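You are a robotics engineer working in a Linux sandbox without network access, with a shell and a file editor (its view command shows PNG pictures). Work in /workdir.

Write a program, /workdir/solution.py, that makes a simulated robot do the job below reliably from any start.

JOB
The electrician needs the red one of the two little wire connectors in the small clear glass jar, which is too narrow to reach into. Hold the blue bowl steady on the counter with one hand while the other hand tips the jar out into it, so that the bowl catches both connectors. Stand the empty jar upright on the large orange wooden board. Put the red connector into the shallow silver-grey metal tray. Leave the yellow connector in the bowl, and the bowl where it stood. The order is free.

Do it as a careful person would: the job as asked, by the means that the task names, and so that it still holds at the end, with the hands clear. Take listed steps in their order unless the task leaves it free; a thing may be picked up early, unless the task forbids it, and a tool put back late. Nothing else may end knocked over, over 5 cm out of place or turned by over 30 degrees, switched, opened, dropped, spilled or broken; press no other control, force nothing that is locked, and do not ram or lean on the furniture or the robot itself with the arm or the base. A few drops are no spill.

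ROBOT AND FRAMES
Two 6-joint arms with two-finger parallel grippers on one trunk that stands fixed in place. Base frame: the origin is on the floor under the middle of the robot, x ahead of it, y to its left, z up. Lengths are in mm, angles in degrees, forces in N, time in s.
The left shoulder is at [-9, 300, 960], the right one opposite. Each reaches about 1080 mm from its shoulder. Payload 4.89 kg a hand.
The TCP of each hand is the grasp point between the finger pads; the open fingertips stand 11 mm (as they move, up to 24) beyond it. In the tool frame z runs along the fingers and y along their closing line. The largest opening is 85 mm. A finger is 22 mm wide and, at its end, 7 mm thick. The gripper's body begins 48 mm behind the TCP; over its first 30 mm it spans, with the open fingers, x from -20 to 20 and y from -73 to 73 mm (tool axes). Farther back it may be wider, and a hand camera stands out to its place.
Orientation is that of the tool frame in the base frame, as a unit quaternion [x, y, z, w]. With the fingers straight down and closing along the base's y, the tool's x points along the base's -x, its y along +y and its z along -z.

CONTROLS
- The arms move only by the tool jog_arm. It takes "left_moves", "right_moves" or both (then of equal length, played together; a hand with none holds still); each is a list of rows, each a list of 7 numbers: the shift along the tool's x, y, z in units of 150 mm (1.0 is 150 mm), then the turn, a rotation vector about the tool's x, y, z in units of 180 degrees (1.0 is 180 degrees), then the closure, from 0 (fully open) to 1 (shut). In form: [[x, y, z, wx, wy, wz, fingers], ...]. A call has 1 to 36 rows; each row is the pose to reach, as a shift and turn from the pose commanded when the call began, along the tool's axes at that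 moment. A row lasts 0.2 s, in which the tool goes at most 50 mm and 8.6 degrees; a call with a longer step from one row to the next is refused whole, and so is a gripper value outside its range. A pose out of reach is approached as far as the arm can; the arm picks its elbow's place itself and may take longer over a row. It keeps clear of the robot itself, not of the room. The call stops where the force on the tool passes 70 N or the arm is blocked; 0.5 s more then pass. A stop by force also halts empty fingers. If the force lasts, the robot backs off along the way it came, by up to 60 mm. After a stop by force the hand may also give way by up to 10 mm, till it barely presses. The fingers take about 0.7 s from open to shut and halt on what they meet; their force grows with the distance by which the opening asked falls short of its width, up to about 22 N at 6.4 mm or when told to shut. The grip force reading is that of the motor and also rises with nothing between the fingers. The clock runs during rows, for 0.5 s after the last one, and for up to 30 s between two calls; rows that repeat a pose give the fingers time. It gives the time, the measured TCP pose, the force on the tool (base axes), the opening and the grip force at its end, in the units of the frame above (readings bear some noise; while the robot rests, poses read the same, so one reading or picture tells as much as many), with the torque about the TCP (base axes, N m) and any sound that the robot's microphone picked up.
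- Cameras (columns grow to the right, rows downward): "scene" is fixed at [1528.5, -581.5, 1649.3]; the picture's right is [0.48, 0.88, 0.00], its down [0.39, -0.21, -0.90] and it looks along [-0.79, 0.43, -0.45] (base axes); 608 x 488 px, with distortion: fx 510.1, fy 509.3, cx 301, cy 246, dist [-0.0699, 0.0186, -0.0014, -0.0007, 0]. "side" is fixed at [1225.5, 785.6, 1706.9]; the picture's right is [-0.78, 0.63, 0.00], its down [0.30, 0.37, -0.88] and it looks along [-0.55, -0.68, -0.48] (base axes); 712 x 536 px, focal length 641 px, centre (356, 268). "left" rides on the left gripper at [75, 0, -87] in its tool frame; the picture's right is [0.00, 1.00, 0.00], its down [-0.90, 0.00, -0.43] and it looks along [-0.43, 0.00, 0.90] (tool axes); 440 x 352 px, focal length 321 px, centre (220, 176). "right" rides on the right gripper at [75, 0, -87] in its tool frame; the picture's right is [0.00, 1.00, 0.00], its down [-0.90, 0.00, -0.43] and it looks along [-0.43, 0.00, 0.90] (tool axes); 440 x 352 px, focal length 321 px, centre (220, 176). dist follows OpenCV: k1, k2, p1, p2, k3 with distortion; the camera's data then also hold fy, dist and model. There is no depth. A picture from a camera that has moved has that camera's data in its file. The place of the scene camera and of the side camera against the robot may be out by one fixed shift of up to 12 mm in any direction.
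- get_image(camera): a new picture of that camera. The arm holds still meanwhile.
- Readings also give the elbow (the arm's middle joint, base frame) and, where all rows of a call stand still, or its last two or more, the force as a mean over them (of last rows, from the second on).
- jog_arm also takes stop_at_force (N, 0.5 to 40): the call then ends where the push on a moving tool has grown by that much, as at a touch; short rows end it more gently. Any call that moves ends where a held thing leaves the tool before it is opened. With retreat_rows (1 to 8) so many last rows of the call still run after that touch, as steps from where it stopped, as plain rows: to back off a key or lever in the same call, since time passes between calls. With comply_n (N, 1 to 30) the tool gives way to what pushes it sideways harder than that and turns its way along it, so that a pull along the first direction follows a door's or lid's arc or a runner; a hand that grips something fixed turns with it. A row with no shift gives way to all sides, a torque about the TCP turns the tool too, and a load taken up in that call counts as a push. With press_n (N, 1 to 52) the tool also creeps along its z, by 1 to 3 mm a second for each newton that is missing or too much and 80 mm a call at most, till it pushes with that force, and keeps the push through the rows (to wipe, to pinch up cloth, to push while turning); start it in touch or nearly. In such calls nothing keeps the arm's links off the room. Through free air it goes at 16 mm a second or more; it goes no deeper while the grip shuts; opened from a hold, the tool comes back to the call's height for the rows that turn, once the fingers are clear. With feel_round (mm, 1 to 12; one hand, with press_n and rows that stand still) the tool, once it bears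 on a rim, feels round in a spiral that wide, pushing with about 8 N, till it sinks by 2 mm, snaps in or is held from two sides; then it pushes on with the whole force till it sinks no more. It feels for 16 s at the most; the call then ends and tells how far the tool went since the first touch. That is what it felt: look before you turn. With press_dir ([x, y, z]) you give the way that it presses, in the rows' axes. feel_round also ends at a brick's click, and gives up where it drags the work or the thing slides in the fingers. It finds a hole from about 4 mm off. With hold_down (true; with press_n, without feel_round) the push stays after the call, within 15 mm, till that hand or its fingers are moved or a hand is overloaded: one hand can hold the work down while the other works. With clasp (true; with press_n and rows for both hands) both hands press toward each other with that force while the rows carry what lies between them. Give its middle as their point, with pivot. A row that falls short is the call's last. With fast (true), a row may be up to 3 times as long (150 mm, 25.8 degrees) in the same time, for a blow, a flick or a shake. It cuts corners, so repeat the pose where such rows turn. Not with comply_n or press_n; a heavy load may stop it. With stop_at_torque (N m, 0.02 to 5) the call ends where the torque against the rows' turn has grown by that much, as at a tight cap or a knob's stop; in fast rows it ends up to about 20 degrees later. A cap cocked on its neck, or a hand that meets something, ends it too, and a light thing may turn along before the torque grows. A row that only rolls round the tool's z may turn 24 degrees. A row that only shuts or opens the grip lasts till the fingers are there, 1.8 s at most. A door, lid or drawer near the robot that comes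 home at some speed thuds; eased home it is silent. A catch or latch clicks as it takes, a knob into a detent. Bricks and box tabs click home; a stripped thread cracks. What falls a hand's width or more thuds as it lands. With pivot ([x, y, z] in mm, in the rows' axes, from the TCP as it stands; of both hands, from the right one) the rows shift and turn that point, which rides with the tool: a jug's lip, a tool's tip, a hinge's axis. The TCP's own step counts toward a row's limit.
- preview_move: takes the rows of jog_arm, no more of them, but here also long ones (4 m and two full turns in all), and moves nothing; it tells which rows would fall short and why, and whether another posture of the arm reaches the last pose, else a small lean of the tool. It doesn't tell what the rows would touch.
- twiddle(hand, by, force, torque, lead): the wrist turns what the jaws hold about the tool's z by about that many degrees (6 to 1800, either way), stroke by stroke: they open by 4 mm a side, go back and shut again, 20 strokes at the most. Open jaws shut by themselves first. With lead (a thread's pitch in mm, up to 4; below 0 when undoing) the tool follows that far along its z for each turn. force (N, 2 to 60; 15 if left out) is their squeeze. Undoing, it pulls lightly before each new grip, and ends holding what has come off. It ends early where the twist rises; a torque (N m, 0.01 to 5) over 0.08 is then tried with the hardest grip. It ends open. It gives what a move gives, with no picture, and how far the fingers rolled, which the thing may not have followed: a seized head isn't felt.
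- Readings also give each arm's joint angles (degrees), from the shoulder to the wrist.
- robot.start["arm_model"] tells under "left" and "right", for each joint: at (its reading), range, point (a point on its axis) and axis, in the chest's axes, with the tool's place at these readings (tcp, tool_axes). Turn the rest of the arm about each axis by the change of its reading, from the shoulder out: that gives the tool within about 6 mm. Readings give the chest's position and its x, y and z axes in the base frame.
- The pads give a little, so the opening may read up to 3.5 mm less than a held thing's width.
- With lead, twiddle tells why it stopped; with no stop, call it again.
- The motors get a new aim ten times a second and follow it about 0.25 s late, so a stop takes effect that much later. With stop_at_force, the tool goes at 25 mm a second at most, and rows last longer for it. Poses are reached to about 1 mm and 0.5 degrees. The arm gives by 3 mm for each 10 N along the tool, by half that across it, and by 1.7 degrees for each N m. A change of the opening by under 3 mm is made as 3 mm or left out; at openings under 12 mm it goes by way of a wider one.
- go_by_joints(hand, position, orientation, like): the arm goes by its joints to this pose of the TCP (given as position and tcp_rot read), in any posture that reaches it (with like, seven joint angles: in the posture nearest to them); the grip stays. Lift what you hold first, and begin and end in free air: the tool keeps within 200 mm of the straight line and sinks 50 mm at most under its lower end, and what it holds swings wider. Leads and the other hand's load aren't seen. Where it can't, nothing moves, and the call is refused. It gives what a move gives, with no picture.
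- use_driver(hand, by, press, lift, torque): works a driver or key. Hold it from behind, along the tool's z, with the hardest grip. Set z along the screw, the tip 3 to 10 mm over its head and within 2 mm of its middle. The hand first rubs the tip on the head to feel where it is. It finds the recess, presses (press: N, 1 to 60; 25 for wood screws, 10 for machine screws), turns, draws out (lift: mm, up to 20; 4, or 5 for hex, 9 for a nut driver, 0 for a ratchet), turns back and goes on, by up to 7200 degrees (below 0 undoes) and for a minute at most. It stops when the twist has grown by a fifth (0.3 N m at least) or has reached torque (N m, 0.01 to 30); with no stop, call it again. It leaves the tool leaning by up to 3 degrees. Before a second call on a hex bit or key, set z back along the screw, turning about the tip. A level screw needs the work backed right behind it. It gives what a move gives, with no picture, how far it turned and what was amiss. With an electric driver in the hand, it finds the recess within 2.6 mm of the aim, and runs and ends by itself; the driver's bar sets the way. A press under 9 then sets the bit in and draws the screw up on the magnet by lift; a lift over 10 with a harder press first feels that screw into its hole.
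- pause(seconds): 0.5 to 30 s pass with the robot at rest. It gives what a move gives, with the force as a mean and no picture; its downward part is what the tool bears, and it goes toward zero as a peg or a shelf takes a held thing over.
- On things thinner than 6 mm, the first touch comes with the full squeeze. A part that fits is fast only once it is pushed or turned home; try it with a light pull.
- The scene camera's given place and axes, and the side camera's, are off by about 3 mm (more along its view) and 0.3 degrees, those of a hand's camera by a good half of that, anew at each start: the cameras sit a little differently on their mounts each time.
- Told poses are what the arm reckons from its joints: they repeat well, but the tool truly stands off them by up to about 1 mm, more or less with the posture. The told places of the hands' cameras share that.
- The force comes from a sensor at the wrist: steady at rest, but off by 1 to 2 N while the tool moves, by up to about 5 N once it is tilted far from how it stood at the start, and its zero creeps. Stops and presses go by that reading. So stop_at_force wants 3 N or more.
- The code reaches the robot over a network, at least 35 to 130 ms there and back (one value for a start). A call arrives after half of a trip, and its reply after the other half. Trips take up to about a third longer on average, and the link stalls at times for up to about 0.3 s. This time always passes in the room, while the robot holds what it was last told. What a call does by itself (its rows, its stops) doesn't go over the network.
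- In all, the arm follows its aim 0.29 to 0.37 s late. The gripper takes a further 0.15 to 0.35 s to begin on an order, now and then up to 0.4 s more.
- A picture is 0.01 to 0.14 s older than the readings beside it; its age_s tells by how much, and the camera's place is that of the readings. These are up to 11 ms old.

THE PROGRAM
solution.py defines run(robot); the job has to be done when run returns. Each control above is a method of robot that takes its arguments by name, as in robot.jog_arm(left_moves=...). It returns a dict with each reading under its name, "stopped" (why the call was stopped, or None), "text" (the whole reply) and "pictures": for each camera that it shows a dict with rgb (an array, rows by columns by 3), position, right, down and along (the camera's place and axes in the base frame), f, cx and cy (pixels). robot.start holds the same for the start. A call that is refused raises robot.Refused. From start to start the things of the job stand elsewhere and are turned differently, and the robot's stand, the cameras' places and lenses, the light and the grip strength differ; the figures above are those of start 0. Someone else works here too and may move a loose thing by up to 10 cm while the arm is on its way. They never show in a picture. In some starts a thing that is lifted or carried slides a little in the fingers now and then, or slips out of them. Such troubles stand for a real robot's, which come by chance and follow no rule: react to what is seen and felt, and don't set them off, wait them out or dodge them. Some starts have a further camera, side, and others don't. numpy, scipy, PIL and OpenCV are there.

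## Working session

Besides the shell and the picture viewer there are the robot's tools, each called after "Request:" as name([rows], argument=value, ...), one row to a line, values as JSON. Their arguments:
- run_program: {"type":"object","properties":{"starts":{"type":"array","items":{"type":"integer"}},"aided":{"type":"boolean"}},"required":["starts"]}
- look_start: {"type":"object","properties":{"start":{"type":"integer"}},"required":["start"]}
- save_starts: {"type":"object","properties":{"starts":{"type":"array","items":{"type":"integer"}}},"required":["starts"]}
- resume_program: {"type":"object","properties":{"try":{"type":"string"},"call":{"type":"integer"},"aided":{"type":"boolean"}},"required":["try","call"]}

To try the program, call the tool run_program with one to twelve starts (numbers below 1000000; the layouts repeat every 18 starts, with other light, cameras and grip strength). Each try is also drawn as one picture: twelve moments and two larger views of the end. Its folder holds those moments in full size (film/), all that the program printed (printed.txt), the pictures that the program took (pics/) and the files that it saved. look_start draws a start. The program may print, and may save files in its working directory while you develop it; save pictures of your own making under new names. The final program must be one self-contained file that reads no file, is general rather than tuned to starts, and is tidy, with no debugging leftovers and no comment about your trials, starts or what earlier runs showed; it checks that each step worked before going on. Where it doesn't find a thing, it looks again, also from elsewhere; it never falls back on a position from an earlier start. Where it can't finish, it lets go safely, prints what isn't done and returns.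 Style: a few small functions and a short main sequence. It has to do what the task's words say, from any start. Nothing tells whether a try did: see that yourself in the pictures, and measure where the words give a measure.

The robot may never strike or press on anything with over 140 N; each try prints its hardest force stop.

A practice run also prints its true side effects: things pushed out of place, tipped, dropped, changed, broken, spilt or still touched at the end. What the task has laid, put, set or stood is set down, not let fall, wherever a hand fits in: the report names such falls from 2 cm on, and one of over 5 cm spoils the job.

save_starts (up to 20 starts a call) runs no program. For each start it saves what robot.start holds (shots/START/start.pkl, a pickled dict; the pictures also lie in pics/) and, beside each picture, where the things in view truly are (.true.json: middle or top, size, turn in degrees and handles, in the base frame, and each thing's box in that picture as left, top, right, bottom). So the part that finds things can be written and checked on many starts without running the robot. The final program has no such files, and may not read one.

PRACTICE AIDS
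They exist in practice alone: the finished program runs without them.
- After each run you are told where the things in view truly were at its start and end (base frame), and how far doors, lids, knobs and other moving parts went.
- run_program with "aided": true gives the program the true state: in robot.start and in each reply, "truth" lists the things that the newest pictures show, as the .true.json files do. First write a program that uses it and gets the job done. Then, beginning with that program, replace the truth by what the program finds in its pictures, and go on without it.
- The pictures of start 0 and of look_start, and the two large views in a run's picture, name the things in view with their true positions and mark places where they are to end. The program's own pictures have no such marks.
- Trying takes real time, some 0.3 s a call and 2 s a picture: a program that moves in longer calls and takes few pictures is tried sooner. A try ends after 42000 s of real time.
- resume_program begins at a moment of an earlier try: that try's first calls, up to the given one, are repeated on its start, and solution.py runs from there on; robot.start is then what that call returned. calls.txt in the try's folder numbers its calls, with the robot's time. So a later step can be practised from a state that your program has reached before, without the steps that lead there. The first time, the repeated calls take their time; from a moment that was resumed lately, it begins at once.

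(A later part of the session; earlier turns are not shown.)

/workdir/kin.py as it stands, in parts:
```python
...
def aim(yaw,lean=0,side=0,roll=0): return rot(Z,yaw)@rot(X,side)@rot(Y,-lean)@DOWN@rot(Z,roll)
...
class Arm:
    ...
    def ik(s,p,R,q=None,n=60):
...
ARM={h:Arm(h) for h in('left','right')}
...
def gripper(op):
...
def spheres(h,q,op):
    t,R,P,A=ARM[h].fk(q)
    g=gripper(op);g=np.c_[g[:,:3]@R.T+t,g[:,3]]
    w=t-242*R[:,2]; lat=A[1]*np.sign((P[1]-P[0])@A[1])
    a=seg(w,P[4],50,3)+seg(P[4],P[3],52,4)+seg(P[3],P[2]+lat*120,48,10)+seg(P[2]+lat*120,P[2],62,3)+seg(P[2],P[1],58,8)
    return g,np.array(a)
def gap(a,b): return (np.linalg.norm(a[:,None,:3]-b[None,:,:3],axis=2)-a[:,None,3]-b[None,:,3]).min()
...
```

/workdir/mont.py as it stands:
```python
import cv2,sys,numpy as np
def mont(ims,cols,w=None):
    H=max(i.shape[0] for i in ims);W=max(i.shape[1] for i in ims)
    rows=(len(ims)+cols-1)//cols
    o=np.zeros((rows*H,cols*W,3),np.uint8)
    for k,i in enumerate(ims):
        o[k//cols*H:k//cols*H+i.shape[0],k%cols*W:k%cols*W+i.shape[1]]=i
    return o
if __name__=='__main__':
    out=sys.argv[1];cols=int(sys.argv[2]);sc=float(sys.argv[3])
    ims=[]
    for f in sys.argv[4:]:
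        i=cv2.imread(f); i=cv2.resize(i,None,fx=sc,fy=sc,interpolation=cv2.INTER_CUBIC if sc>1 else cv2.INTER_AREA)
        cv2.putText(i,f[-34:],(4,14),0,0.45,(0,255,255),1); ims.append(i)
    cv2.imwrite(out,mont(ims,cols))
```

View /workdir/v/a.png

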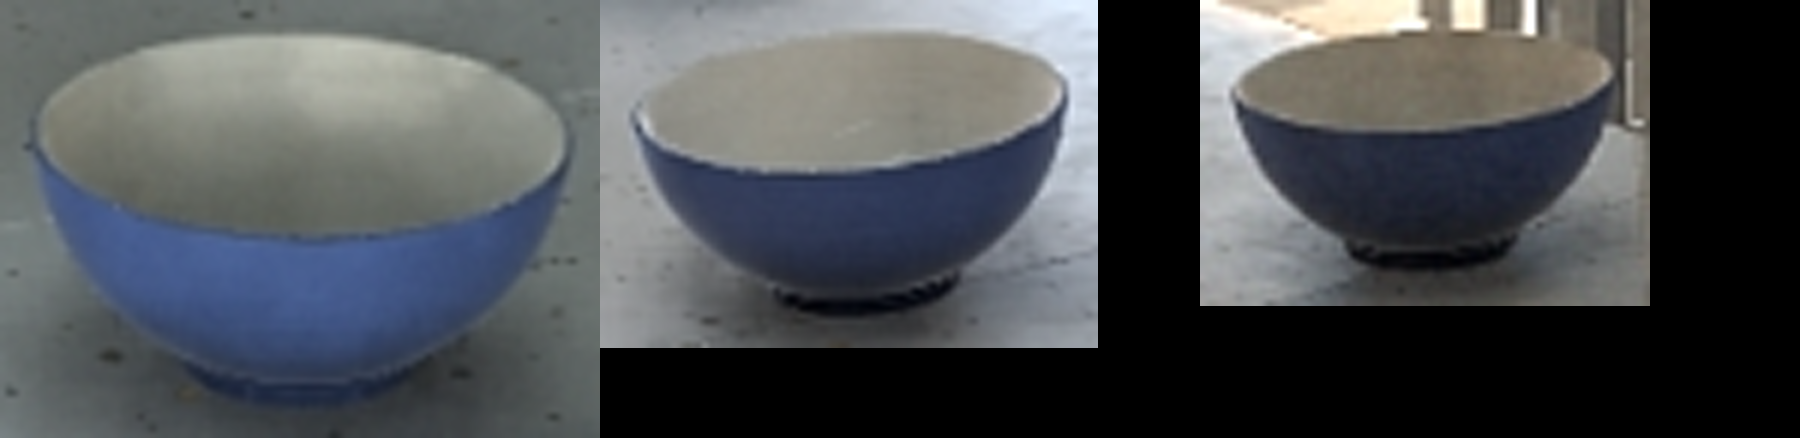

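```bash
cd /workdir; cat > geo.py <<'E'
from kin import *
import itertools,sys
ZC=1060
BASE={'left':np.array([60,420.]),'right':np.array([60,-420.])}
def az(v): return np.degrees(np.arctan2(v[1],v[0]))
def u(a): return np.array([np.cos(np.radians(a)),np.sin(np.radians(a)),0])
PR=np.array([[0,30],[7,34],[15,46],[25,56],[40,66],[55,72],[68,75]],float)
def bowlpts(B):
    zs=np.linspace(7,68,10);rs=np.interp(zs,*PR.T)
    return np.array([(*(np.array([B[0],B[1],ZC+z])+(r-2)*u(a)),2.5) for z,r in zip(zs,rs) for a in range(0,360,6)])
def hold(B,phi,beta,out=15):
    # tool y points to the bowl's middle
    R=aim(phi+90,beta,out)
    return np.array([B[0],B[1],ZC+68-6])+72*u(phi),R
def pour(B,head,sg,lean0,lean1,roll1,h,lipz):
    axis=aim(0,lean0).T@Z
    out=[]
    for s in np.linspace(0,1,9):
        R=aim(head,lean0+(lean1-lean0)*s,0,sg*roll1*s)
        a=R@axis
        tilt=np.degrees(np.arccos(a[2]))
        z=np.interp(s,[0,.3,.6,1],[68+15+85,68+75,68+40,lipz+20])
        mouth=np.array([B[0],B[1],ZC+z])
        out.append((mouth-(85-h)*a,R,a,tilt))
    return out
def check(B,dh,sg,dphi,beta,lean0=58,lean1=66,roll1=165,h=55,lipz=48,v=False):
    head=az(B[:2]-BASE['left'])+dh
    phi=head+dphi
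    p,R=hold(B,phi,beta);qr,er=ARM['right'].ik(p,R)
    gr,ar=spheres('right',qr,4)
    q=None;err=er;g1=g2=g3=g4=1e9;bp=bowlpts(B);elb=qr[2];tb=1e9
    for p,R,a,tilt in pour(B,head,sg,lean0,lean1,roll1,h,lipz):
        q,e=ARM['left'].ik(p,R,q);err=max(err,e);elb=min(elb,q[2])
        gl,al=spheres('left',q,44)
        e1=np.cross(a,[.3,.2,1]);e1/=np.linalg.norm(e1);e2=np.cross(a,e1)
        jar=np.array([(*(p+a*t+20*(e1*np.cos(w)+e2*np.sin(w))),2) for t in np.linspace(-h,85-h,6) for w in np.arange(0,6.28,.5)])
        r=np.r_[gr,ar]
        x=gap(np.r_[gl,al],r),gap(jar,r),gap(gl,bp),gap(jar,bp)
        tb=min(tb,(al[:,2]-al[:,3]).min()-ZC if 0 else (al[:7,2]-al[:7,3]).min()-ZC)
        g1,g2,g3,g4=map(min,zip((g1,g2,g3,g4),x))
        if v: print(round(tilt),q.round(),np.round(x),round(e,1),p.round())
    return np.round([err,elb,g1,g2,g3,g4,tb,tilt])
if __name__=='__main__':
    for B in ([799,-277],[644,24],[802,28],[685,-224]):
        B=np.array(B,float);print(B)
        for dh,sg in itertools.product((0,-10,-20),(1,-1)):
            print(dh,sg,[tuple(int(x) for x in check(B,dh,sg,dphi,20)[[0,1,2,3]]) for dphi in(-30,-45,-60,-75)],check(B,dh,sg,-60,20)[4:])
E
time python3 geo.py
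```

```text
[ 799. -277.]
0 1 [(0, 25, -8, 5), (0, 25, -11, 8), (0, 25, -13, 8), (0, 25, -14, 8)] [ -9.  -0.  39. 122.]
0 -1 [(0, 25, -11, -10), (0, 25, -13, -9), (0, 25, -13, -8), (0, 25, -28, -7)] [-10.  -0.  39. 122.]
-10 1 [(0, 24, -8, 5), (0, 24, -11, 8), (0, 24, -13, 9), (0, 24, -14, 8)] [-10.   0.  40. 122.]
-10 -1 [(0, 24, -11, -10), (0, 24, -12, -9), (0, 24, -13, -8), (0, 24, -28, -6)] [ -9.  -1.  40. 122.]
-20 1 [(19, 13, -8, 5), (19, 13, -10, 9), (19, 13, -12, 8), (19, 13, -13, 9)] [ -8.  -0.  42. 122.]
-20 -1 [(0, 18, -11, -11), (0, 18, -12, -8), (0, 18, -13, -9), (0, 18, -28, -6)] [-10.  -0.  42. 122.]
[644.  24.]
0 1 [(0, 78, -8, 5), (0, 84, -11, 9), (0, 88, -13, 8), (0, 89, -14, 9)] [-10.  -1.  40. 122.]
0 -1 [(0, 78, -11, -10), (0, 84, -13, -9), (0, 88, -13, -8), (0, 89, -28, -8)] [ -9.  -0.  40. 122.]
-10 1 [(11, 83, -8, 5), (11, 87, -10, 8), (11, 89, -14, 8), (11, 89, -13, 8)] [ -9.  -1.  41. 122.]
-10 -1 [(0, 83, -11, -10), (0, 87, -13, -9), (0, 89, -13, -8), (0, 89, -28, -7)] [-10.   0.  41. 122.]
-20 1 [(37, 86, -9, 5), (37, 89, -10, 8), (37, 89, -13, 9), (37, 87, -14, 8)] [ -7.   0.  45. 122.]
-20 -1 [(0, 86, -11, -10), (0, 89, -12, -9), (0, 89, -13, -8), (0, 87, -28, -6)] [ -9.  -1.  44. 122.]
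[802.  28.]
0 1 [(0, 37, -8, 5), (0, 49, -11, 8), (0, 57, -13, 8), (0, 62, -14, 8)] [-10.  -1.  39. 122.]
0 -1 [(0, 37, -11, -10), (0, 49, -13, -8), (0, 57, -13, -8), (0, 62, -28, -8)] [ -9.  -0.  39. 122.]
-10 1 [(3, 46, -8, 5), (3, 55, -11, 9), (3, 61, -14, 8), (3, 63, -14, 9)] [ -9.  -0.  41. 122.]
-10 -1 [(0, 46, -11, -10), (0, 55, -13, -9), (0, 61, -13, -8), (0, 63, -28, -7)] [-10.  -0.  41. 122.]
-20 1 [(27, 52, -8, 5), (27, 59, -10, 8), (27, 62, -13, 9), (27, 63, -15, 8)] [ -8.   0.  43. 122.]
-20 -1 [(0, 52, -11, -10), (0, 59, -13, -9), (0, 62, -13, -8), (0, 63, -28, -6)] [ -9.  -1.  43. 122.]
[ 685. -224.]
0 1 [(0, 66, -8, 5), (0, 66, -11, 8), (0, 66, -13, 8), (0, 66, -14, 8)] [-10.  -1.  39. 122.]
0 -1 [(0, 66, -11, -10), (0, 66, -13, -9), (0, 66, -13, -8), (0, 66, -28, -6)] [ -9.  -0.  39. 122.]
-10 1 [(1, 65, -8, 5), (1, 65, -11, 8), (1, 65, -13, 9), (1, 65, -14, 8)] [ -9.  -1.  41. 122.]
-10 -1 [(0, 65, -11, -11), (0, 65, -13, -9), (0, 65, -13, -8), (0, 65, -28, -6)] [-10.  -0.  40. 122.]
-20 1 [(24, 63, -8, 5), (24, 63, -10, 9), (24, 63, -13, 8), (24, 63, -14, 9)] [ -8.  -0.  43. 122.]
-20 -1 [(0, 63, -11, -11), (0, 63, -12, -8), (0, 63, -13, -9), (0, 63, -28, -7)] [ -9.  -0.  43. 122.]
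real	0m9.293s
user	0m8.263s
sys	0m0.770s
```

```bash
cd /workdir; cat > base.py <<'E'
import pickle, time
import cv2
import numpy as np
from scipy.spatial.transform import Rotation as Rot, Slerp

X, Y, Z = np.eye(3)
DOWN = np.diag([-1.0, 1.0, -1.0])
BASE = {'left': np.array([60, 420.]), 'right': np.array([60, -420.])}
def rot(ax, deg): return Rot.from_rotvec(np.radians(deg) * np.asarray(ax, float)).as_matrix()
def aim(yaw, lean=0, side=0, roll=0): return rot(Z, yaw) @ rot(X, side) @ rot(Y, -lean) @ DOWN @ rot(Z, roll)
def az(v): return np.degrees(np.arctan2(v[1], v[0]))
def u(a): return np.array([np.cos(np.radians(a)), np.sin(np.radians(a)), 0])

class Rig:
    def __init__(s, robot):
        s.robot, s.r = robot, robot.start
        s.grip = {h: (0.0 if robot.start[h + '_grasp_force'] < 3 else 1.0) for h in BASE}
        s.log = []
    def pose(s, h):
        return np.array(s.r[h + '_position']), Rot.from_quat(s.r[h + '_tcp_rot']).as_matrix()
    def move(s, h, *way, step=40, turn=7, opening=None, **kw):
        if opening is not None: s.grip[h] = float(np.clip(1 - opening / 85, 0, 1))
        p0, R0 = s.pose(h)
        poses = []
        for p, R in way:
            w = Rot.from_matrix(R0.T @ R).as_rotvec()
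            n = int(max(np.linalg.norm(p - p0) / step, np.degrees(np.linalg.norm(w)) / turn)) + 1
            poses += [(p0 + (p - p0) * k / n, R0 @ Rot.from_rotvec(w * k / n).as_matrix()) for k in range(1, n + 1)]
            p0, R0 = p, R
        poses = poses or [(p0, R0)]
        for i in range(0, len(poses), 35):
            p0, R0 = s.pose(h)
            rows = [[*(R0.T @ (p - p0) / 150), *(Rot.from_matrix(R0.T @ R).as_rotvec() / np.pi), s.grip[h]] for p, R in poses[i:i + 35]]
            s.r = s.robot.jog_arm(**{h + '_moves': rows + (rows[-1:] if way else [])}, **kw)
            p, R = s.pose(h)
            print('move', h, 't', s.r['time'], 'err', (p - poses[min(i + 34, len(poses) - 1)][0]).round(1), 'op', s.r[h + '_opening'], s.r[h + '_grasp_force'], 'F', s.r[h + '_contact_force'], s.r[h + '_wrist_torque'], s.r['stopped'], [l for l in s.r['text'].split('\n') if not l.startswith(('left', 'right', 'chest', 'time'))])
            if s.r['stopped']: return False
        return True
    def look(s, c, tag=''):
        r = s.robot.get_image(camera=c)
        s.truth = r.get('truth')
        s.log.append((tag, c, r['pictures'][c], s.truth, {k: v for k, v in s.r.items() if k.startswith(('left', 'right'))}))
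        return r['pictures'][c]
    def tell(s, *names):
        for t in s.truth or []:
            if any(n in t['name'] for n in names): print('    ', t['name'], t['centre'], t['size'], t['yaw'], t['tilt'], t['foot_top_z'])
E
cat base.py - > solution.py <<'E'

def run(robot):
    g = Rig(robot)
    T = {t['name']: np.array(t['centre']) for t in robot.start['truth']}
    J, B, W = T['small jar'], T['cereal bowl'], T['veneered shelf board']
    g.move('right', (np.array([450, -450, 1350.]), aim(0)))
    head = az(J[:2] - BASE['left']) - 10
    R = aim(head, 56); h = 54
    p = np.array([J[0], J[1], 1060 + h])
    g.move('left', (p - 130 * R[:, 2] + 40 * Z, R))
    g.move('left', (p - 65 * R[:, 2], R)); g.look('left')
    g.move('left', (p, R), step=20); g.look('left')
    g.move('left', opening=0); g.look('left'); g.tell('jar', 'wire')
    axis = R.T @ Z
    g.move('left', (p + 70 * Z, R), step=20); g.look('left'); g.tell('jar', 'wire')
    head = az(B[:2] - BASE['left'])
    def pose(roll, lean, z):
        R = aim(head, lean, 0, roll); a = R @ axis
        print('tilt', np.degrees(np.arccos(a[2])))
        return np.array([B[0], B[1], 1060 + z]) - (85 - h) * a, R
    g.move('left', pose(0, 56, 165))
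    g.move('left', pose(50, 56, 150), pose(100, 56, 125), pose(120, 56, 105)); g.look('left'); g.tell('jar', 'wire')
    for roll, lean in ((135, 56), (150, 56), (165, 56), (165, 60), (165, 64), (165, 68), (165, 72), (165, 78)):
        g.move('left', pose(roll, lean, 90), turn=4); g.look('left'); g.tell('jar', 'wire')
    g.look('scene'); g.look('side')
    g.move('left', pose(120, 56, 115), pose(100, 56, 125), pose(50, 56, 150), pose(0, 56, 165)); g.look('left'); g.tell('jar', 'wire')
    R = aim(az(W[:2] - BASE['left']), 56); p = np.array([W[0], W[1], 1092 + h])
    g.move('left', (p + 25 * Z, R)); g.look('left')
    g.move('left', (p - 10 * Z, R), step=4, stop_at_force=4); g.look('left'); g.tell('jar')
    g.move('left', opening=85)
    p, R = g.pose('left')
    g.move('left', (p - 70 * R[:, 2], R)); g.look('left'); g.tell('jar')
    g.move('left', (np.array([500, 450, 1350.]), aim(0)))
    R = aim(az(B[:2] - BASE['right']), 0)
    g.move('right', (np.array([B[0], B[1], 1200]) - 20 * R[:, 0], R), opening=40); g.look('right'); g.tell('wire')
    pickle.dump(g.log, open('log.pkl', 'wb'))
E
```

```text
(no output)
```

Request:
run_program(starts=[7], aided=true)

```text
start 7: the program ran to its end; ended at 55 s after 43 calls; force stops 0; side effects: none; picture: runs/003_start7/film.png
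truly, at the start (base frame, mm): cereal bowl middle [644.0, 24.0, 1094.0], turned 130.0 degrees; small jar middle [710.0, 200.0, 1103.0], turned -90.0 degrees; veneered shelf board middle [848.0, 505.0, 1084.0], turned -130.0 degrees; wire connector middle [710.0, 208.0, 1076.0], turned -90.0 degrees; drip tray middle [804.0, -449.0, 1071.0], turned -106.0 degrees; wire connector middle [710.0, 192.0, 1076.0], turned -90.0 degrees
truly, at the end (base frame, mm): cereal bowl middle [644.0, 24.0, 1094.0], turned 130.0 degrees; small jar middle [848.0, 506.0, 1135.0], turned -57.0 degrees; veneered shelf board middle [848.0, 505.0, 1084.0], turned -130.0 degrees; wire connector middle [659.0, 3.0, 1074.0], turned 125.0 degrees; drip tray middle [804.0, -449.0, 1071.0], turned -106.0 degrees; wire connector middle [629.0, 27.0, 1074.0], turned 87.0 degrees; drill bit middle [711.0, 275.0, 1063.0], turned -130.0 degrees; drill bit middle [648.0, 323.0, 1063.0], turned -160.0 degrees; screw case middle [1030.0, 50.0, 1074.0], turned -90.0 degrees; screw bag middle [639.0, 732.0, 1080.0], turned -125.0 degrees; bit pack middle [1000.0, -200.0, 1065.0], turned -90.0 degrees
truly, parts that move: first bar clamp release slides from 0 (shut) to 5 (open) mm: -0 at the start, -0 to -0 on the way, -0 at the end; first bar clamp jaw slides from -44 (shut) to 130 (open) mm: 0 at the start, 0 to 0 on the way, 0 at the end
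     wire connector [629.0, 27.0, 1074.0] [16.0, 16.0, 24.0] 87.0 99 [1063.0, 1085.0]
tilt 126.07156544193016
move left t 30.4 err [ 0.1 -0.2  0.1] op 40.4 24.6 F [2.4, 0.0, -0.9] [0.02, 0.18, -0.21] None []
     small jar [679.0, 13.0, 1177.0] [44.0, 44.0, 85.0] 41.0 126 [1127.0, 1227.0]
     wire connector [659.0, 3.0, 1074.0] [16.0, 16.0, 24.0] 125.0 99 [1062.0, 1086.0]
     wire connector [629.0, 27.0, 1074.0] [16.0, 16.0, 24.0] 87.0 99 [1063.0, 1085.0]
tilt 131.8380124260064
move left t 31.8 err [-0.5  0.2  0.7] op 40.4 24.4 F [1.8, -0.2, -0.9] [0.01, 0.12, -0.15] None []
     small jar [676.0, 15.0, 1181.0] [44.0, 44.0, 85.0] 37.0 132 [1129.0, 1232.0]
     wire connector [659.0, 3.0, 1074.0] [16.0, 16.0, 24.0] 125.0 99 [1062.0, 1086.0]
     wire connector [629.0, 27.0, 1074.0] [16.0, 16.0, 24.0] 87.0 99 [1063.0, 1085.0]
tilt 91.77387107381715
tilt 78.85178079695007
tilt 41.01945699621696
tilt nan
move left t 38.5 err [ 0.3  0.3 -0.3] op 40.4 24.0 F [2.0, 0.2, -1.0] [-0.01, 0.18, -0.19] None []
     small jar [645.0, 25.0, 1182.0] [44.0, 44.0, 85.0] -97.0 0 [1139.0, 1225.0]
     wire connector [659.0, 3.0, 1074.0] [16.0, 16.0, 24.0] 125.0 99 [1062.0, 1086.0]
     wire connector [629.0, 27.0, 1074.0] [16.0, 16.0, 24.0] 87.0 99 [1063.0, 1085.0]
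move left t 42.4 err [-2.1  1.3  0.8] op 40.4 24.5 F [2.1, -1.0, -0.3] [0.09, 0.29, 0.12] None []
move left t 44.9 err [-1.1  0.1 10. ] op 40.4 24.4 F [2.0, -1.6, 1.2] [0.08, 0.27, 0.14] stopped in row 9 (left hand): the force on the tool changed by as much as was asked; the commanded pose now lies on the row's line, as far along as the tool got ["stopped in row 9 (left hand): the force on the tool changed by as much as was asked; the commanded pose now lies on the row's line, as far along as the tool got"]
     small jar [848.0, 506.0, 1135.0] [44.0, 44.0, 85.0] -57.0 0 [1092.0, 1177.0]
move left t 46.7 err [-0.1  0.1 -0.1] op 85.2 0.1 F [1.7, -1.1, 0.6] [0.08, 0.3, 0.14] None []
move left t 48.1 err [0.7 0.4 0.5] op 85.2 0.1 F [2.5, -1.4, 0.0] [0.13, 0.3, 0.16] None []
     small jar [848.0, 506.0, 1135.0] [44.0, 44.0, 85.0] -57.0 0 [1092.0, 1177.0]
move left t 50.9 err [-0.9 -0.1  0. ] op 84.8 0.0 F [0.0, 0.1, -0.4] [-0.01, 0.01, 0.0] None []
move right t 54.6 err [-0.5 -0.4 -1. ] op 40.4 0.1 F [-0.2, 0.2, -0.7] [-0.04, -0.05, 0.01] None []
     wire connector [659.0, 3.0, 1074.0] [16.0, 16.0, 24.0] 125.0 99 [1062.0, 1086.0]
     wire connector [629.0, 27.0, 1074.0] [16.0, 16.0, 24.0] 87.0 99 [1063.0, 1085.0]
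```

```bash
cd /workdir; head -48 runs/003_start7/printed.txt | cut -c1-150; python3 mont.py v/a.png 5 0.8 $(ls runs/003_start7/pics/*_{left,right}.png | grep -v 000_)
```

```text
move right t 2.9 err [ 0.2  0.  -0.3] op 85.2 0.0 F [-0.2, 0.1, -0.4] [-0.01, -0.03, 0.0] None []
move left t 5.6 err [-0.2  0.2 -0.5] op 85.2 0.1 F [1.6, 0.0, -0.5] [0.0, 0.13, -0.11] None []
move left t 7.2 err [-0.2 -0.7 -0. ] op 85.2 0.0 F [1.4, -0.5, 0.0] [0.06, 0.18, -0.05] None []
move left t 9.0 err [0.  0.  0.3] op 85.2 0.0 F [1.6, 0.1, -0.6] [-0.02, 0.14, -0.12] None []
move left t 10.9 err [-0.1  0.1  0.1] op 40.4 24.9 F [1.7, 0.5, -0.3] [-0.01, 0.17, -0.15] None []
     small jar [711.0, 201.0, 1103.0] [44.0, 44.0, 85.0] -91.0 0 [1060.0, 1145.0]
     wire connector [711.0, 208.0, 1076.0] [16.0, 16.0, 24.0] -91.0 0 [1064.0, 1088.0]
     wire connector [711.0, 192.0, 1076.0] [16.0, 16.0, 24.0] -90.0 0 [1064.0, 1088.0]
move left t 12.7 err [0.2 1.  0. ] op 40.4 24.7 F [1.7, 0.1, -1.4] [-0.02, 0.11, -0.15] None []
     small jar [711.0, 201.0, 1172.0] [44.0, 44.0, 85.0] -91.0 0 [1130.0, 1215.0]
     wire connector [711.0, 209.0, 1146.0] [16.0, 16.0, 24.0] -91.0 0 [1134.0, 1158.0]
     wire connector [711.0, 193.0, 1146.0] [16.0, 16.0, 24.0] -91.0 0 [1134.0, 1158.0]
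solution.py:65: RuntimeWarning: invalid value encountered in arccos
  print('tilt', np.degrees(np.arccos(a[2])))
tilt nan
move left t 14.7 err [-0.4 -1.1  0. ] op 40.4 24.7 F [1.7, 0.6, -0.9] [-0.03, 0.19, -0.19] None []
tilt 41.01945699621696
tilt 78.85178079695007
tilt 91.77387107381715
move left t 19.5 err [ 0.7 -0.  -0.3] op 40.4 24.7 F [1.7, 0.3, -0.9] [-0.02, 0.18, -0.16] None []
     small jar [688.0, 34.0, 1167.0] [44.0, 44.0, 85.0] 96.0 92 [1138.0, 1195.0]
     wire connector [710.0, 47.0, 1168.0] [16.0, 16.0, 24.0] -43.0 127 [1152.0, 1183.0]
     wire connector [712.0, 42.0, 1157.0] [16.0, 16.0, 24.0] 68.0 103 [1144.0, 1170.0]
tilt 99.9797506692259
move left t 21.3 err [ 0.1  0.5 -0.1] op 40.4 25.2 F [1.7, 0.6, -0.8] [-0.03, 0.2, -0.18] None []
     small jar [688.0, 27.0, 1158.0] [44.0, 44.0, 85.0] 73.0 100 [1122.0, 1195.0]
     wire connector [659.0, 3.0, 1074.0] [16.0, 16.0, 24.0] 125.0 99 [1062.0, 1086.0]
     wire connector [714.0, 33.0, 1153.0] [16.0, 16.0, 24.0] 57.0 110 [1138.0, 1167.0]
tilt 106.41098716192745
move left t 23.2 err [-0.2  0.  -0.1] op 40.4 24.5 F [1.6, 0.1, -1.2] [-0.02, 0.15, -0.14] None []
     small jar [686.0, 18.0, 1163.0] [44.0, 44.0, 85.0] 61.0 106 [1122.0, 1205.0]
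     wire connector [659.0, 3.0, 1074.0] [16.0, 16.0, 24.0] 125.0 99 [1062.0, 1086.0]
     wire connector [629.0, 27.0, 1074.0] [16.0, 16.0, 24.0] 87.0 99 [1063.0, 1085.0]
tilt 110.55995297961738
move left t 25.0 err [-0.1 -0.   0.4] op 40.4 24.7 F [2.1, -0.1, -0.7] [0.04, 0.23, -0.15] None []
     small jar [683.0, 10.0, 1166.0] [44.0, 44.0, 85.0] 53.0 111 [1122.0, 1210.0]
     wire connector [659.0, 3.0, 1074.0] [16.0, 16.0, 24.0] 125.0 99 [1062.0, 1086.0]
     wire connector [629.0, 27.0, 1074.0] [16.0, 16.0, 24.0] 87.0 99 [1063.0, 1085.0]
tilt 114.45050353896374
move left t 26.2 err [ 0.2 -0.5 -0.3] op 40.4 24.4 F [1.5, 0.0, -1.0] [0.01, 0.15, -0.13] None []
     small jar [682.0, 10.0, 1169.0] [44.0, 44.0, 85.0] 50.0 115 [1123.0, 1214.0]
     wire connector [659.0, 3.0, 1074.0] [16.0, 16.0, 24.0] 125.0 99 [1062.0, 1086.0]
     wire connector [629.0, 27.0, 1074.0] [16.0, 16.0, 24.0] 87.0 99 [1063.0, 1085.0]
tilt 118.33397149851815
move left t 27.7 err [ 0.1  0.8 -0.1] op 40.4 24.4 F [2.1, 0.1, -1.1] [0.0, 0.15, -0.18] None []
     small jar [681.0, 12.0, 1171.0] [44.0, 44.0, 85.0] 47.0 118 [1124.0, 1219.0]
     wire connector [659.0, 3.0, 1074.0] [16.0, 16.0, 24.0] 125.0 99 [1062.0, 1086.0]
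     wire connector [629.0, 27.0, 1074.0] [16.0, 16.0, 24.0] 87.0 99 [1063.0, 1085.0]
```

View /workdir/v/a.png

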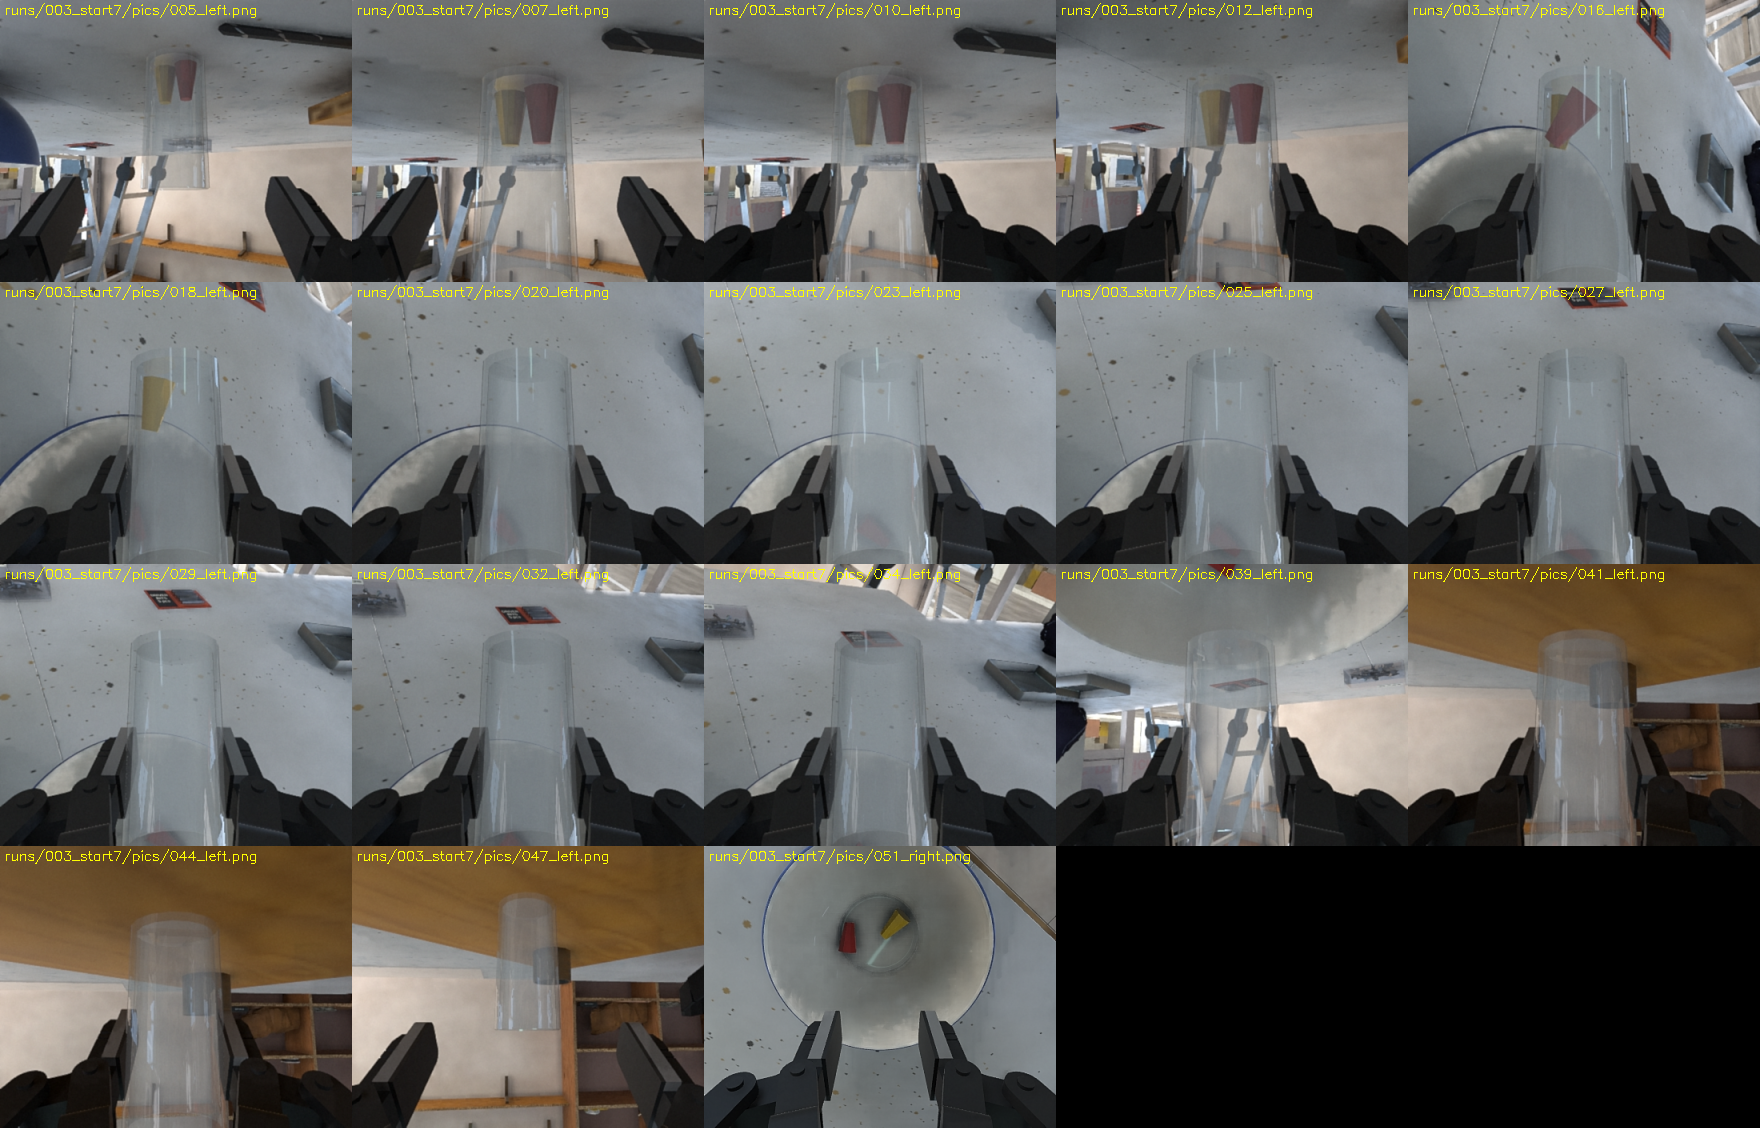

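```bash
cd /workdir; cat > geo2.py <<'E'
from geo import *
from scipy.optimize import minimize
GL,GR=gripper(42),gripper(4)
BP=bowlpts([0,0]);BP[:,2]-=ZC;BP=BP[BP[:,2]>30]
def place(G,p,R): return np.c_[G[:,:3]@R.T+p,G[:,3]]
lean0,h=55,50
axis=aim(0,lean0).T@Z
e1=np.cross(axis,Y);JAR=np.array([(*(axis*t+20*(e1*np.cos(w)+Y*np.sin(w))),2) for t in np.linspace(-h,85-h,6) for w in np.arange(0,6.28,.4)])
def holdp(dphi,beta,out=13,depth=4):
    return 72*u(dphi)+(68-depth)*Z,aim(dphi+90,beta,out)
def ev(roll,lean,m,r):
    R=aim(0,lean,0,roll);a=R@axis;p=np.array(m)-(85-h)*a
    gl,j=place(GL,p,R),place(JAR,p,R)
    return np.array([gap(gl,r),gap(j,r),gap(gl,BP),gap(j,BP)]),np.degrees(np.arccos(np.clip(a[2],-1,1))),az(a)
if __name__=='__main__':
  for dphi,beta in((-35,0),(-35,20),(-35,-15),(-50,0),(-50,15),(-50,-15),(-65,0),(-65,15),(-20,20),(-20,35)):
    r=place(GR,*holdp(dphi,beta));print('hold',dphi,beta)
    for roll,lean in((120,55),(135,57),(150,62),(150,72)):
        best=None
        for x in(-20,-10,0,10):
          for y in(0,10,20):
            for z in range(65,130,5):
                c,t,a=ev(roll,lean,(x,y,z),r)
                if c.min()>10 and (best is None or z+.2*np.hypot(x,y)<best[0]): best=(z+.2*np.hypot(x,y),(x,y,z),c.round(),round(t),round(a))
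                if c[2:].min()>10: break
        print('   ',roll,lean,best)
E
time python3 geo2.py
```

```text
hold -35 0
    120 55 (np.float64(119.47213595499957), (-20, 10, 115), array([17., 27., 14., 24.]), 90, -135)
    135 57 (np.float64(110.65685424949238), (-20, 20, 105), array([13., 33., 12., 25.]), 100, -144)
    150 62 (np.float64(100.65685424949238), (-20, 20, 95), array([11., 28., 11., 28.]), 111, -154)
    150 72 (np.float64(100.65685424949238), (-20, 20, 95), array([14., 28., 12., 29.]), 120, -152)
hold -35 20
    120 55 (np.float64(105.0), (0, 0, 105), array([14., 11., 11., 14.]), 90, -135)
    135 57 (np.float64(109.47213595499957), (-20, 10, 105), array([10., 30., 13., 26.]), 100, -144)
    150 62 (np.float64(100.65685424949238), (-20, 20, 95), array([12., 36., 11., 28.]), 111, -154)
    150 72 (np.float64(99.47213595499957), (-20, 10, 95), array([10., 27., 13., 36.]), 120, -152)
hold -35 -15
    120 55 (np.float64(119.47213595499957), (-10, 20, 115), array([15., 22., 11., 24.]), 90, -135)
    135 57 (np.float64(110.65685424949238), (-20, 20, 105), array([13., 26., 12., 25.]), 100, -144)
    150 62 None
    150 72 None
hold -50 0
    120 55 (np.float64(112.82842712474618), (-10, 10, 110), array([13., 23., 11., 18.]), 90, -135)
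    135 57 (np.float64(110.65685424949238), (-20, 20, 105), array([14., 36., 12., 25.]), 100, -144)
    150 62 None
    150 72 (np.float64(100.65685424949238), (-20, 20, 95), array([14., 33., 12., 29.]), 120, -152)
hold -50 15
    120 55 (np.float64(105.0), (0, 0, 105), array([15., 12., 11., 14.]), 90, -135)
    135 57 (np.float64(110.65685424949238), (-20, 20, 105), array([18., 38., 12., 25.]), 100, -144)
    150 62 None
    150 72 (np.float64(100.65685424949238), (-20, 20, 95), array([13., 37., 12., 29.]), 120, -152)
hold -50 -15
    120 55 (np.float64(112.82842712474618), (-10, 10, 110), array([12., 22., 11., 18.]), 90, -135)
    135 57 (np.float64(110.65685424949238), (-20, 20, 105), array([14., 33., 12., 25.]), 100, -144)
    150 62 (np.float64(100.65685424949238), (-20, 20, 95), array([12., 26., 11., 28.]), 111, -154)
    150 72 (np.float64(99.47213595499957), (-10, 20, 95), array([11., 23., 12., 32.]), 120, -152)
hold -65 0
    120 55 (np.float64(112.82842712474618), (-10, 10, 110), array([18., 23., 11., 18.]), 90, -135)
    135 57 (np.float64(110.65685424949238), (-20, 20, 105), array([16., 36., 12., 25.]), 100, -144)
    150 62 None
    150 72 (np.float64(100.65685424949238), (-20, 20, 95), array([10., 37., 12., 29.]), 120, -152)
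hold -65 15
    120 55 (np.float64(105.0), (0, 0, 105), array([20., 14., 11., 14.]), 90, -135)
    135 57 (np.float64(107.0), (0, 10, 105), array([15., 22., 11., 25.]), 100, -144)
    150 62 None
    150 72 (np.float64(100.65685424949238), (-20, 20, 95), array([10., 38., 12., 29.]), 120, -152)
hold -20 20
    120 55 (np.float64(112.82842712474618), (-10, 10, 110), array([18., 24., 11., 18.]), 90, -135)
    135 57 (np.float64(109.47213595499957), (-20, 10, 105), array([10., 28., 13., 26.]), 100, -144)
    150 62 (np.float64(100.65685424949238), (-20, 20, 95), array([14., 31., 11., 28.]), 111, -154)
    150 72 (np.float64(99.47213595499957), (-10, 20, 95), array([11., 28., 12., 32.]), 120, -152)
hold -20 35
    120 55 (np.float64(105.0), (0, 0, 105), array([20., 14., 11., 14.]), 90, -135)
    135 57 (np.float64(107.0), (0, 10, 105), array([20., 21., 11., 25.]), 100, -144)
    150 62 (np.float64(99.47213595499957), (-20, 10, 95), array([11., 27., 14., 31.]), 111, -154)
    150 72 (np.float64(99.0), (0, 20, 95), array([14., 27., 10., 29.]), 120, -152)
real	0m13.422s
user	0m10.775s
sys	0m2.537s
```

```bash
cd /workdir; cat > geo3.py <<'E'
from geo2 import *
KEYS=np.array([[0,55,-45,55,170],[55,55,-25,35,150],[95,55,-5,15,122],[120,55,0,8,108],[135,57,0,8,104],[152,62,-3,8,100],[155,72,-3,12,100]],float)
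def path(keys=KEYS,n=3):
    t=np.linspace(0,len(keys)-1,(len(keys)-1)*n+1)
    return np.array([np.interp(t,range(len(keys)),k) for k in keys.T]).T
if __name__=='__main__':
  for dphi,beta in((-25,35),(-35,30),(-45,25),(-45,35),(-55,25),(-35,40)):
    r=place(GR,*holdp(dphi,beta));print('hold',dphi,beta,'low',(r[:,2]-r[:,3]).min().round(), 'cam-bowl',gap(r[-3:],BP).round())
    print('   ',[tuple(int(v) for v in ev(k[0],k[1],k[2:],r)[0]) for k in path(n=2)])
  print([int(ev(k[0],k[1],k[2:],r)[1]) for k in KEYS])
  for B in ([799,-277],[860,-330],[644,24],[802,28],[880,80],[685,-224],[600,-300],[580,100]):
    B=np.array(B,float);head=az(B-BASE['left']);H=rot(Z,head);O=np.r_[B,ZC]
    p,R=holdp(-35,30);qr,er=ARM['right'].ik(O+H@p,H@R);gr,ar=spheres('right',qr,4)
    q=None;el=0;g=1e9;low=1e9;qs=[]
    for k in path():
        R=H@aim(0,k[1],0,k[0]);p=O+H@k[2:]-(85-h)*R@axis
        q,e=ARM['left'].ik(p,R,q);el=max(el,e);gl,al=spheres('left',q,42);g=min(g,gap(al,np.r_[gr,ar]),gap(gl,ar));low=min(low,(al[:7,2]-al[:7,3]).min()-ZC);qs.append(q)
    print(B,round(er),qr.round(),round(el),np.min(qs,0).round(),np.max(qs,0).round(),round(g),round(low))
E
time python3 geo3.py
```

```text
hold -25 35 low 27.0 cam-bowl 49.0
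    [(65, 83, 40, 12), (65, 73, 34, 2), (65, 59, 23, 5), (59, 45, 13, 8), (53, 30, 10, 12), (42, 25, 9, 14), (29, 19, 7, 16), (25, 19, 8, 20), (19, 19, 10, 24), (10, 20, 13, 28), (2, 18, 15, 32), (3, 20, 17, 36), (4, 23, 14, 39)]
hold -35 30 low 26.0 cam-bowl 52.0
    [(63, 79, 40, 12), (64, 68, 34, 2), (66, 55, 23, 5), (63, 43, 13, 8), (52, 30, 10, 12), (41, 25, 9, 14), (30, 20, 7, 16), (25, 19, 8, 20), (17, 19, 10, 24), (8, 20, 13, 28), (0, 20, 15, 32), (1, 22, 17, 36), (1, 24, 14, 39)]
hold -45 25 low 25.0 cam-bowl 56.0
    [(60, 76, 40, 12), (63, 65, 34, 2), (67, 52, 23, 5), (65, 41, 13, 8), (51, 30, 10, 12), (40, 25, 9, 14), (30, 20, 7, 16), (23, 19, 8, 20), (15, 19, 10, 24), (5, 20, 13, 28), (-3, 21, 15, 32), (-1, 23, 17, 36), (0, 24, 14, 39)]
hold -45 35 low 27.0 cam-bowl 49.0
    [(63, 78, 40, 12), (64, 69, 34, 2), (69, 56, 23, 5), (67, 46, 13, 8), (53, 34, 10, 12), (47, 29, 9, 14), (37, 23, 7, 16), (32, 22, 8, 20), (26, 22, 10, 24), (16, 21, 13, 28), (6, 22, 15, 32), (5, 23, 17, 36), (5, 25, 14, 39)]
hold -55 25 low 25.0 cam-bowl 56.0
    [(57, 73, 40, 12), (58, 63, 34, 2), (66, 51, 23, 5), (66, 41, 13, 8), (46, 32, 10, 12), (41, 27, 9, 14), (32, 22, 7, 16), (26, 21, 8, 20), (18, 20, 10, 24), (8, 20, 13, 28), (-1, 21, 15, 32), (-1, 23, 17, 36), (-1, 25, 14, 39)]
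hold -35 40 low 28.0 cam-bowl 47.0
    [(66, 83, 40, 12), (67, 74, 34, 2), (68, 61, 23, 5), (64, 48, 13, 8), (59, 34, 10, 12), (48, 28, 9, 14), (36, 22, 7, 16), (32, 21, 8, 20), (27, 21, 10, 24), (18, 22, 13, 28), (9, 22, 15, 32), (9, 24, 17, 36), (10, 26, 14, 39)]
[0, 44, 74, 90, 99, 111, 121]
[ 799. -277.] 0 [-12.  21.  79. 124.  68. -15.] 27 [  29.   47.    2.  124.   79. -159.] [ 33.  73.  42. 162.  81.  -8.] 115 46
[ 860. -330.] 0 [-15.  30.  66. 119.  66. -19.] 447 [  30.   65.    2.  109.   80. -158.] [ 33.  91.  15. 137.  82.  -7.] 158 -185
[644.  24.] 0 [ 16.  14.  89. 133.  76.   3.] 0 [  11.    2.   99.  162.   71. -161.] [ 17.  16. 107. 193.  75. -14.] 115 47
[802.  28.] 0 [ 12.  37.  56. 120.  72.  -7.] 0 [  10.   20.   74.  159.   75. -160.] [ 14.  33.  85. 185.  78. -11.] 115 46
[880.  80.] 0 [ 14.  65.   3.  94.  70. -10.] 0 [   6.   27.   63.  155.   76. -159.] [ 10.  39.  76. 181.  79. -10.] 115 46
[ 685. -224.] 0 [ -8.   6.  99. 131.  70.  -9.] 0 [  29.   28.   61.  154.   76. -159.] [ 33.  40.  74. 180.  79. -10.] 115 46
[ 600. -300.] 0 [-19.  -9. 113. 129.  69. -12.] 0 [  37.   28.   60.  154.   77. -159.] [ 41.  41.  73. 180.  79. -10.] 115 46
[580. 100.] 0 [ 25.  14.  90. 135.  80.   8.] 0 [   2.  -12.  114.  159.   66. -162.] [ 10.   4. 121. 196.  72. -18.] 115 47
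real	0m1.310s
user	0m1.267s
sys	0m0.137s
```

```bash
cd /workdir; cat > geo4.py <<'E'
from geo3 import *
KEYS=np.array([[0,55,-70,55,185],[50,60,-45,35,162],[90,63,-18,15,135],[113,65,-5,8,120],[130,68,-3,8,113],[142,71,-3,8,110],[160,72,-12,22,118]],float)
for dphi,beta in((-35,35),(-45,35),(-55,35),(-45,42)):
    r=place(GR,*holdp(dphi,beta));print('hold',dphi,beta,'low',(r[:,2]-r[:,3]).min().round(), 'cam-bowl',gap(r[-3:],BP).round())
    print('   ',[tuple(int(v) for v in ev(k[0],k[1],k[2:],r)[0]) for k in path(KEYS,n=2)])
print([np.round(ev(k[0],k[1],k[2:],r)[1:]) for k in KEYS])
for B in ([799,-277],[810,-287],[820,-297],[644,24],[802,28],[880,80],[685,-224],[600,-300],[580,100]):
    B=np.array(B,float);head=az(B-BASE['left']);H=rot(Z,head);O=np.r_[B,ZC]
    p,R=holdp(-45,35);qr,er=ARM['right'].ik(O+H@p,H@R);gr,ar=spheres('right',qr,4)
    q=None;el=[];g=1e9;low=1e9;qs=[]
    for k in path(KEYS,1):
        R=H@aim(0,k[1],0,k[0]);p=O+H@k[2:]-(85-h)*R@axis
        q,e=ARM['left'].ik(p,R,q);el.append((int(e),int(q[2])));gl,al=spheres('left',q,42);g=min(g,gap(al,np.r_[gr,ar]),gap(gl,ar));low=min(low,(al[:7,2]-al[:7,3]).min()-ZC);qs.append(q)
        if q[2]<5: q=None
    print(B,round(er),qr.round(),el,np.min(qs,0).round()[-1],round(g),round(low))
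E
time python3 geo4.py
```

```text
hold -35 35 low 27.0 cam-bowl 49.0
    [(76, 94, 55, 27), (73, 86, 40, 14), (71, 68, 32, 14), (65, 52, 20, 16), (59, 37, 16, 23), (52, 30, 16, 28), (41, 24, 16, 30), (36, 23, 16, 35), (30, 21, 18, 37), (25, 21, 20, 40), (19, 21, 23, 43), (18, 29, 30, 49), (19, 37, 34, 46)]
hold -45 35 low 27.0 cam-bowl 49.0
    [(73, 90, 55, 27), (70, 82, 40, 14), (70, 65, 32, 14), (67, 49, 20, 16), (62, 36, 16, 23), (53, 31, 16, 28), (43, 25, 16, 30), (38, 24, 16, 35), (32, 23, 18, 37), (27, 22, 20, 40), (21, 21, 23, 43), (19, 29, 30, 49), (19, 36, 34, 46)]
hold -55 35 low 27.0 cam-bowl 49.0
    [(69, 85, 55, 27), (66, 78, 40, 14), (68, 62, 32, 14), (66, 46, 20, 16), (61, 36, 16, 23), (50, 32, 16, 28), (41, 27, 16, 30), (38, 26, 16, 35), (33, 25, 18, 37), (28, 23, 20, 40), (21, 22, 23, 43), (20, 29, 30, 49), (19, 36, 34, 46)]
hold -45 42 low 28.0 cam-bowl 46.0
    [(74, 91, 55, 27), (71, 84, 40, 14), (71, 68, 32, 14), (68, 52, 20, 16), (64, 39, 16, 23), (58, 34, 16, 28), (49, 29, 16, 30), (43, 27, 16, 35), (38, 26, 18, 37), (34, 25, 20, 40), (27, 24, 23, 43), (26, 31, 30, 49), (25, 39, 34, 46)]
[array([0., 0.]), array([  42., -110.]), array([  75., -122.]), array([  93., -131.]), array([ 106., -139.]), array([ 115., -146.]), array([ 124., -160.])]
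[ 799. -277.] 0 [-11.  17.  88. 138.  72.  -3.] [(0, 48), (0, 43), (0, 32), (0, 25), (0, 25), (0, 26), (0, 29)] -164.0 116 57
[ 810. -287.] 0 [-11.  19.  86. 138.  72.  -4.] [(0, 43), (0, 37), (0, 24), (0, 14), (0, 13), (0, 16), (0, 20)] -164.0 116 57
[ 820. -297.] 0 [-12.  20.  84. 137.  72.  -4.] [(0, 38), (0, 31), (0, 13), (176, 17), (11, 2), (160, 2), (78, 2)] -134.0 136 0
[644.  24.] 0 [ 19.  12.  95. 144.  84.  14.] [(0, 109), (0, 108), (0, 106), (0, 104), (0, 104), (0, 105), (0, 106)] -166.0 116 58
[802.  28.] 0 [ 14.  32.  67. 134.  77.   5.] [(0, 88), (0, 86), (0, 82), (0, 80), (0, 80), (0, 80), (0, 81)] -165.0 116 57
[880.  80.] 0 [ 15.  50.  36. 120.  75.   1.] [(0, 79), (0, 77), (0, 72), (0, 69), (0, 69), (0, 69), (0, 71)] -164.0 116 57
[ 685. -224.] 0 [ -6.   3. 106. 143.  76.   3.] [(0, 77), (0, 75), (0, 69), (0, 66), (0, 66), (0, 67), (0, 68)] -164.0 116 57
[ 600. -300.] 0 [-17. -13. 120. 141.  74.   0.] [(0, 77), (0, 74), (0, 69), (0, 66), (0, 66), (0, 67), (0, 68)] -164.0 116 57
[580. 100.] 0 [ 28.  12.  96. 145.  88.  20.] [(0, 120), (0, 121), (0, 120), (0, 119), (0, 119), (0, 120), (0, 120)] -168.0 116 58
real	0m0.960s
user	0m0.809s
sys	0m0.156s
```

```bash
cd /workdir; cat base.py - > solution.py <<'E'

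def run(robot):
    g = Rig(robot)
    T = {t['name']: np.array(t['centre']) for t in robot.start['truth']}
    B = T['cereal bowl']; O = np.array([B[0], B[1], 1060])
    g.move('left', (np.array([450, 450, 1350.]), aim(0)))
    R = aim(0)
    g.move('right', (O + 150 * Z + 110 * u(-90), R), opening=0)
    def probe(p, z0):
        g.move('right', (p + z0 * Z, R))
        g.move('right', (p + (z0 - 26) * Z, R), step=1.2, stop_at_force=3)
        q = g.pose('right')[0]; print('PROBE', (q - O).round(1), g.r['right_contact_force'])
        g.move('right', (p + z0 * Z, R))
    probe(O + 130 * u(-90), 38)
    g.move('right', (O + 130 * Z + 130 * u(-90), R), (O + 130 * Z, R))
    for r, z in ((0, 44), (15, 44), (22, 46), (28, 50), (34, 54), (40, 60), (46, 68)):
        probe(O + r * u(-90), z); g.look('right'); g.tell('bowl')
    g.move('right', (O + 130 * Z, R))
    head = az(B[:2] - BASE['left'])
    for out, rr in ((8, 71), (13, 71), (18, 71), (23, 71)):
        g.look('scene'); B = [np.array(t['centre']) for t in g.truth if 'bowl' in t['name']][0]; O = np.array([B[0], B[1], 1060])
        phi = head - 45
        R = aim(phi + 90, 35, out); p = O + rr * u(phi) + 64 * Z
        up = rot(u(phi + 90), out) @ Z
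        g.move('right', (p + 70 * up, R), opening=36); g.look('right')
        g.move('right', (p, R), step=15); g.look('right')
        g.move('right', opening=0); g.look('scene'); print('OUT', out); g.tell('bowl'); g.look('right')
        g.move('right', opening=36)
        g.move('right', (p + 70 * up, R)); g.look('scene'); g.tell('bowl')
    pickle.dump(g.log, open('log.pkl', 'wb'))
E
```

```text
(no output)
```

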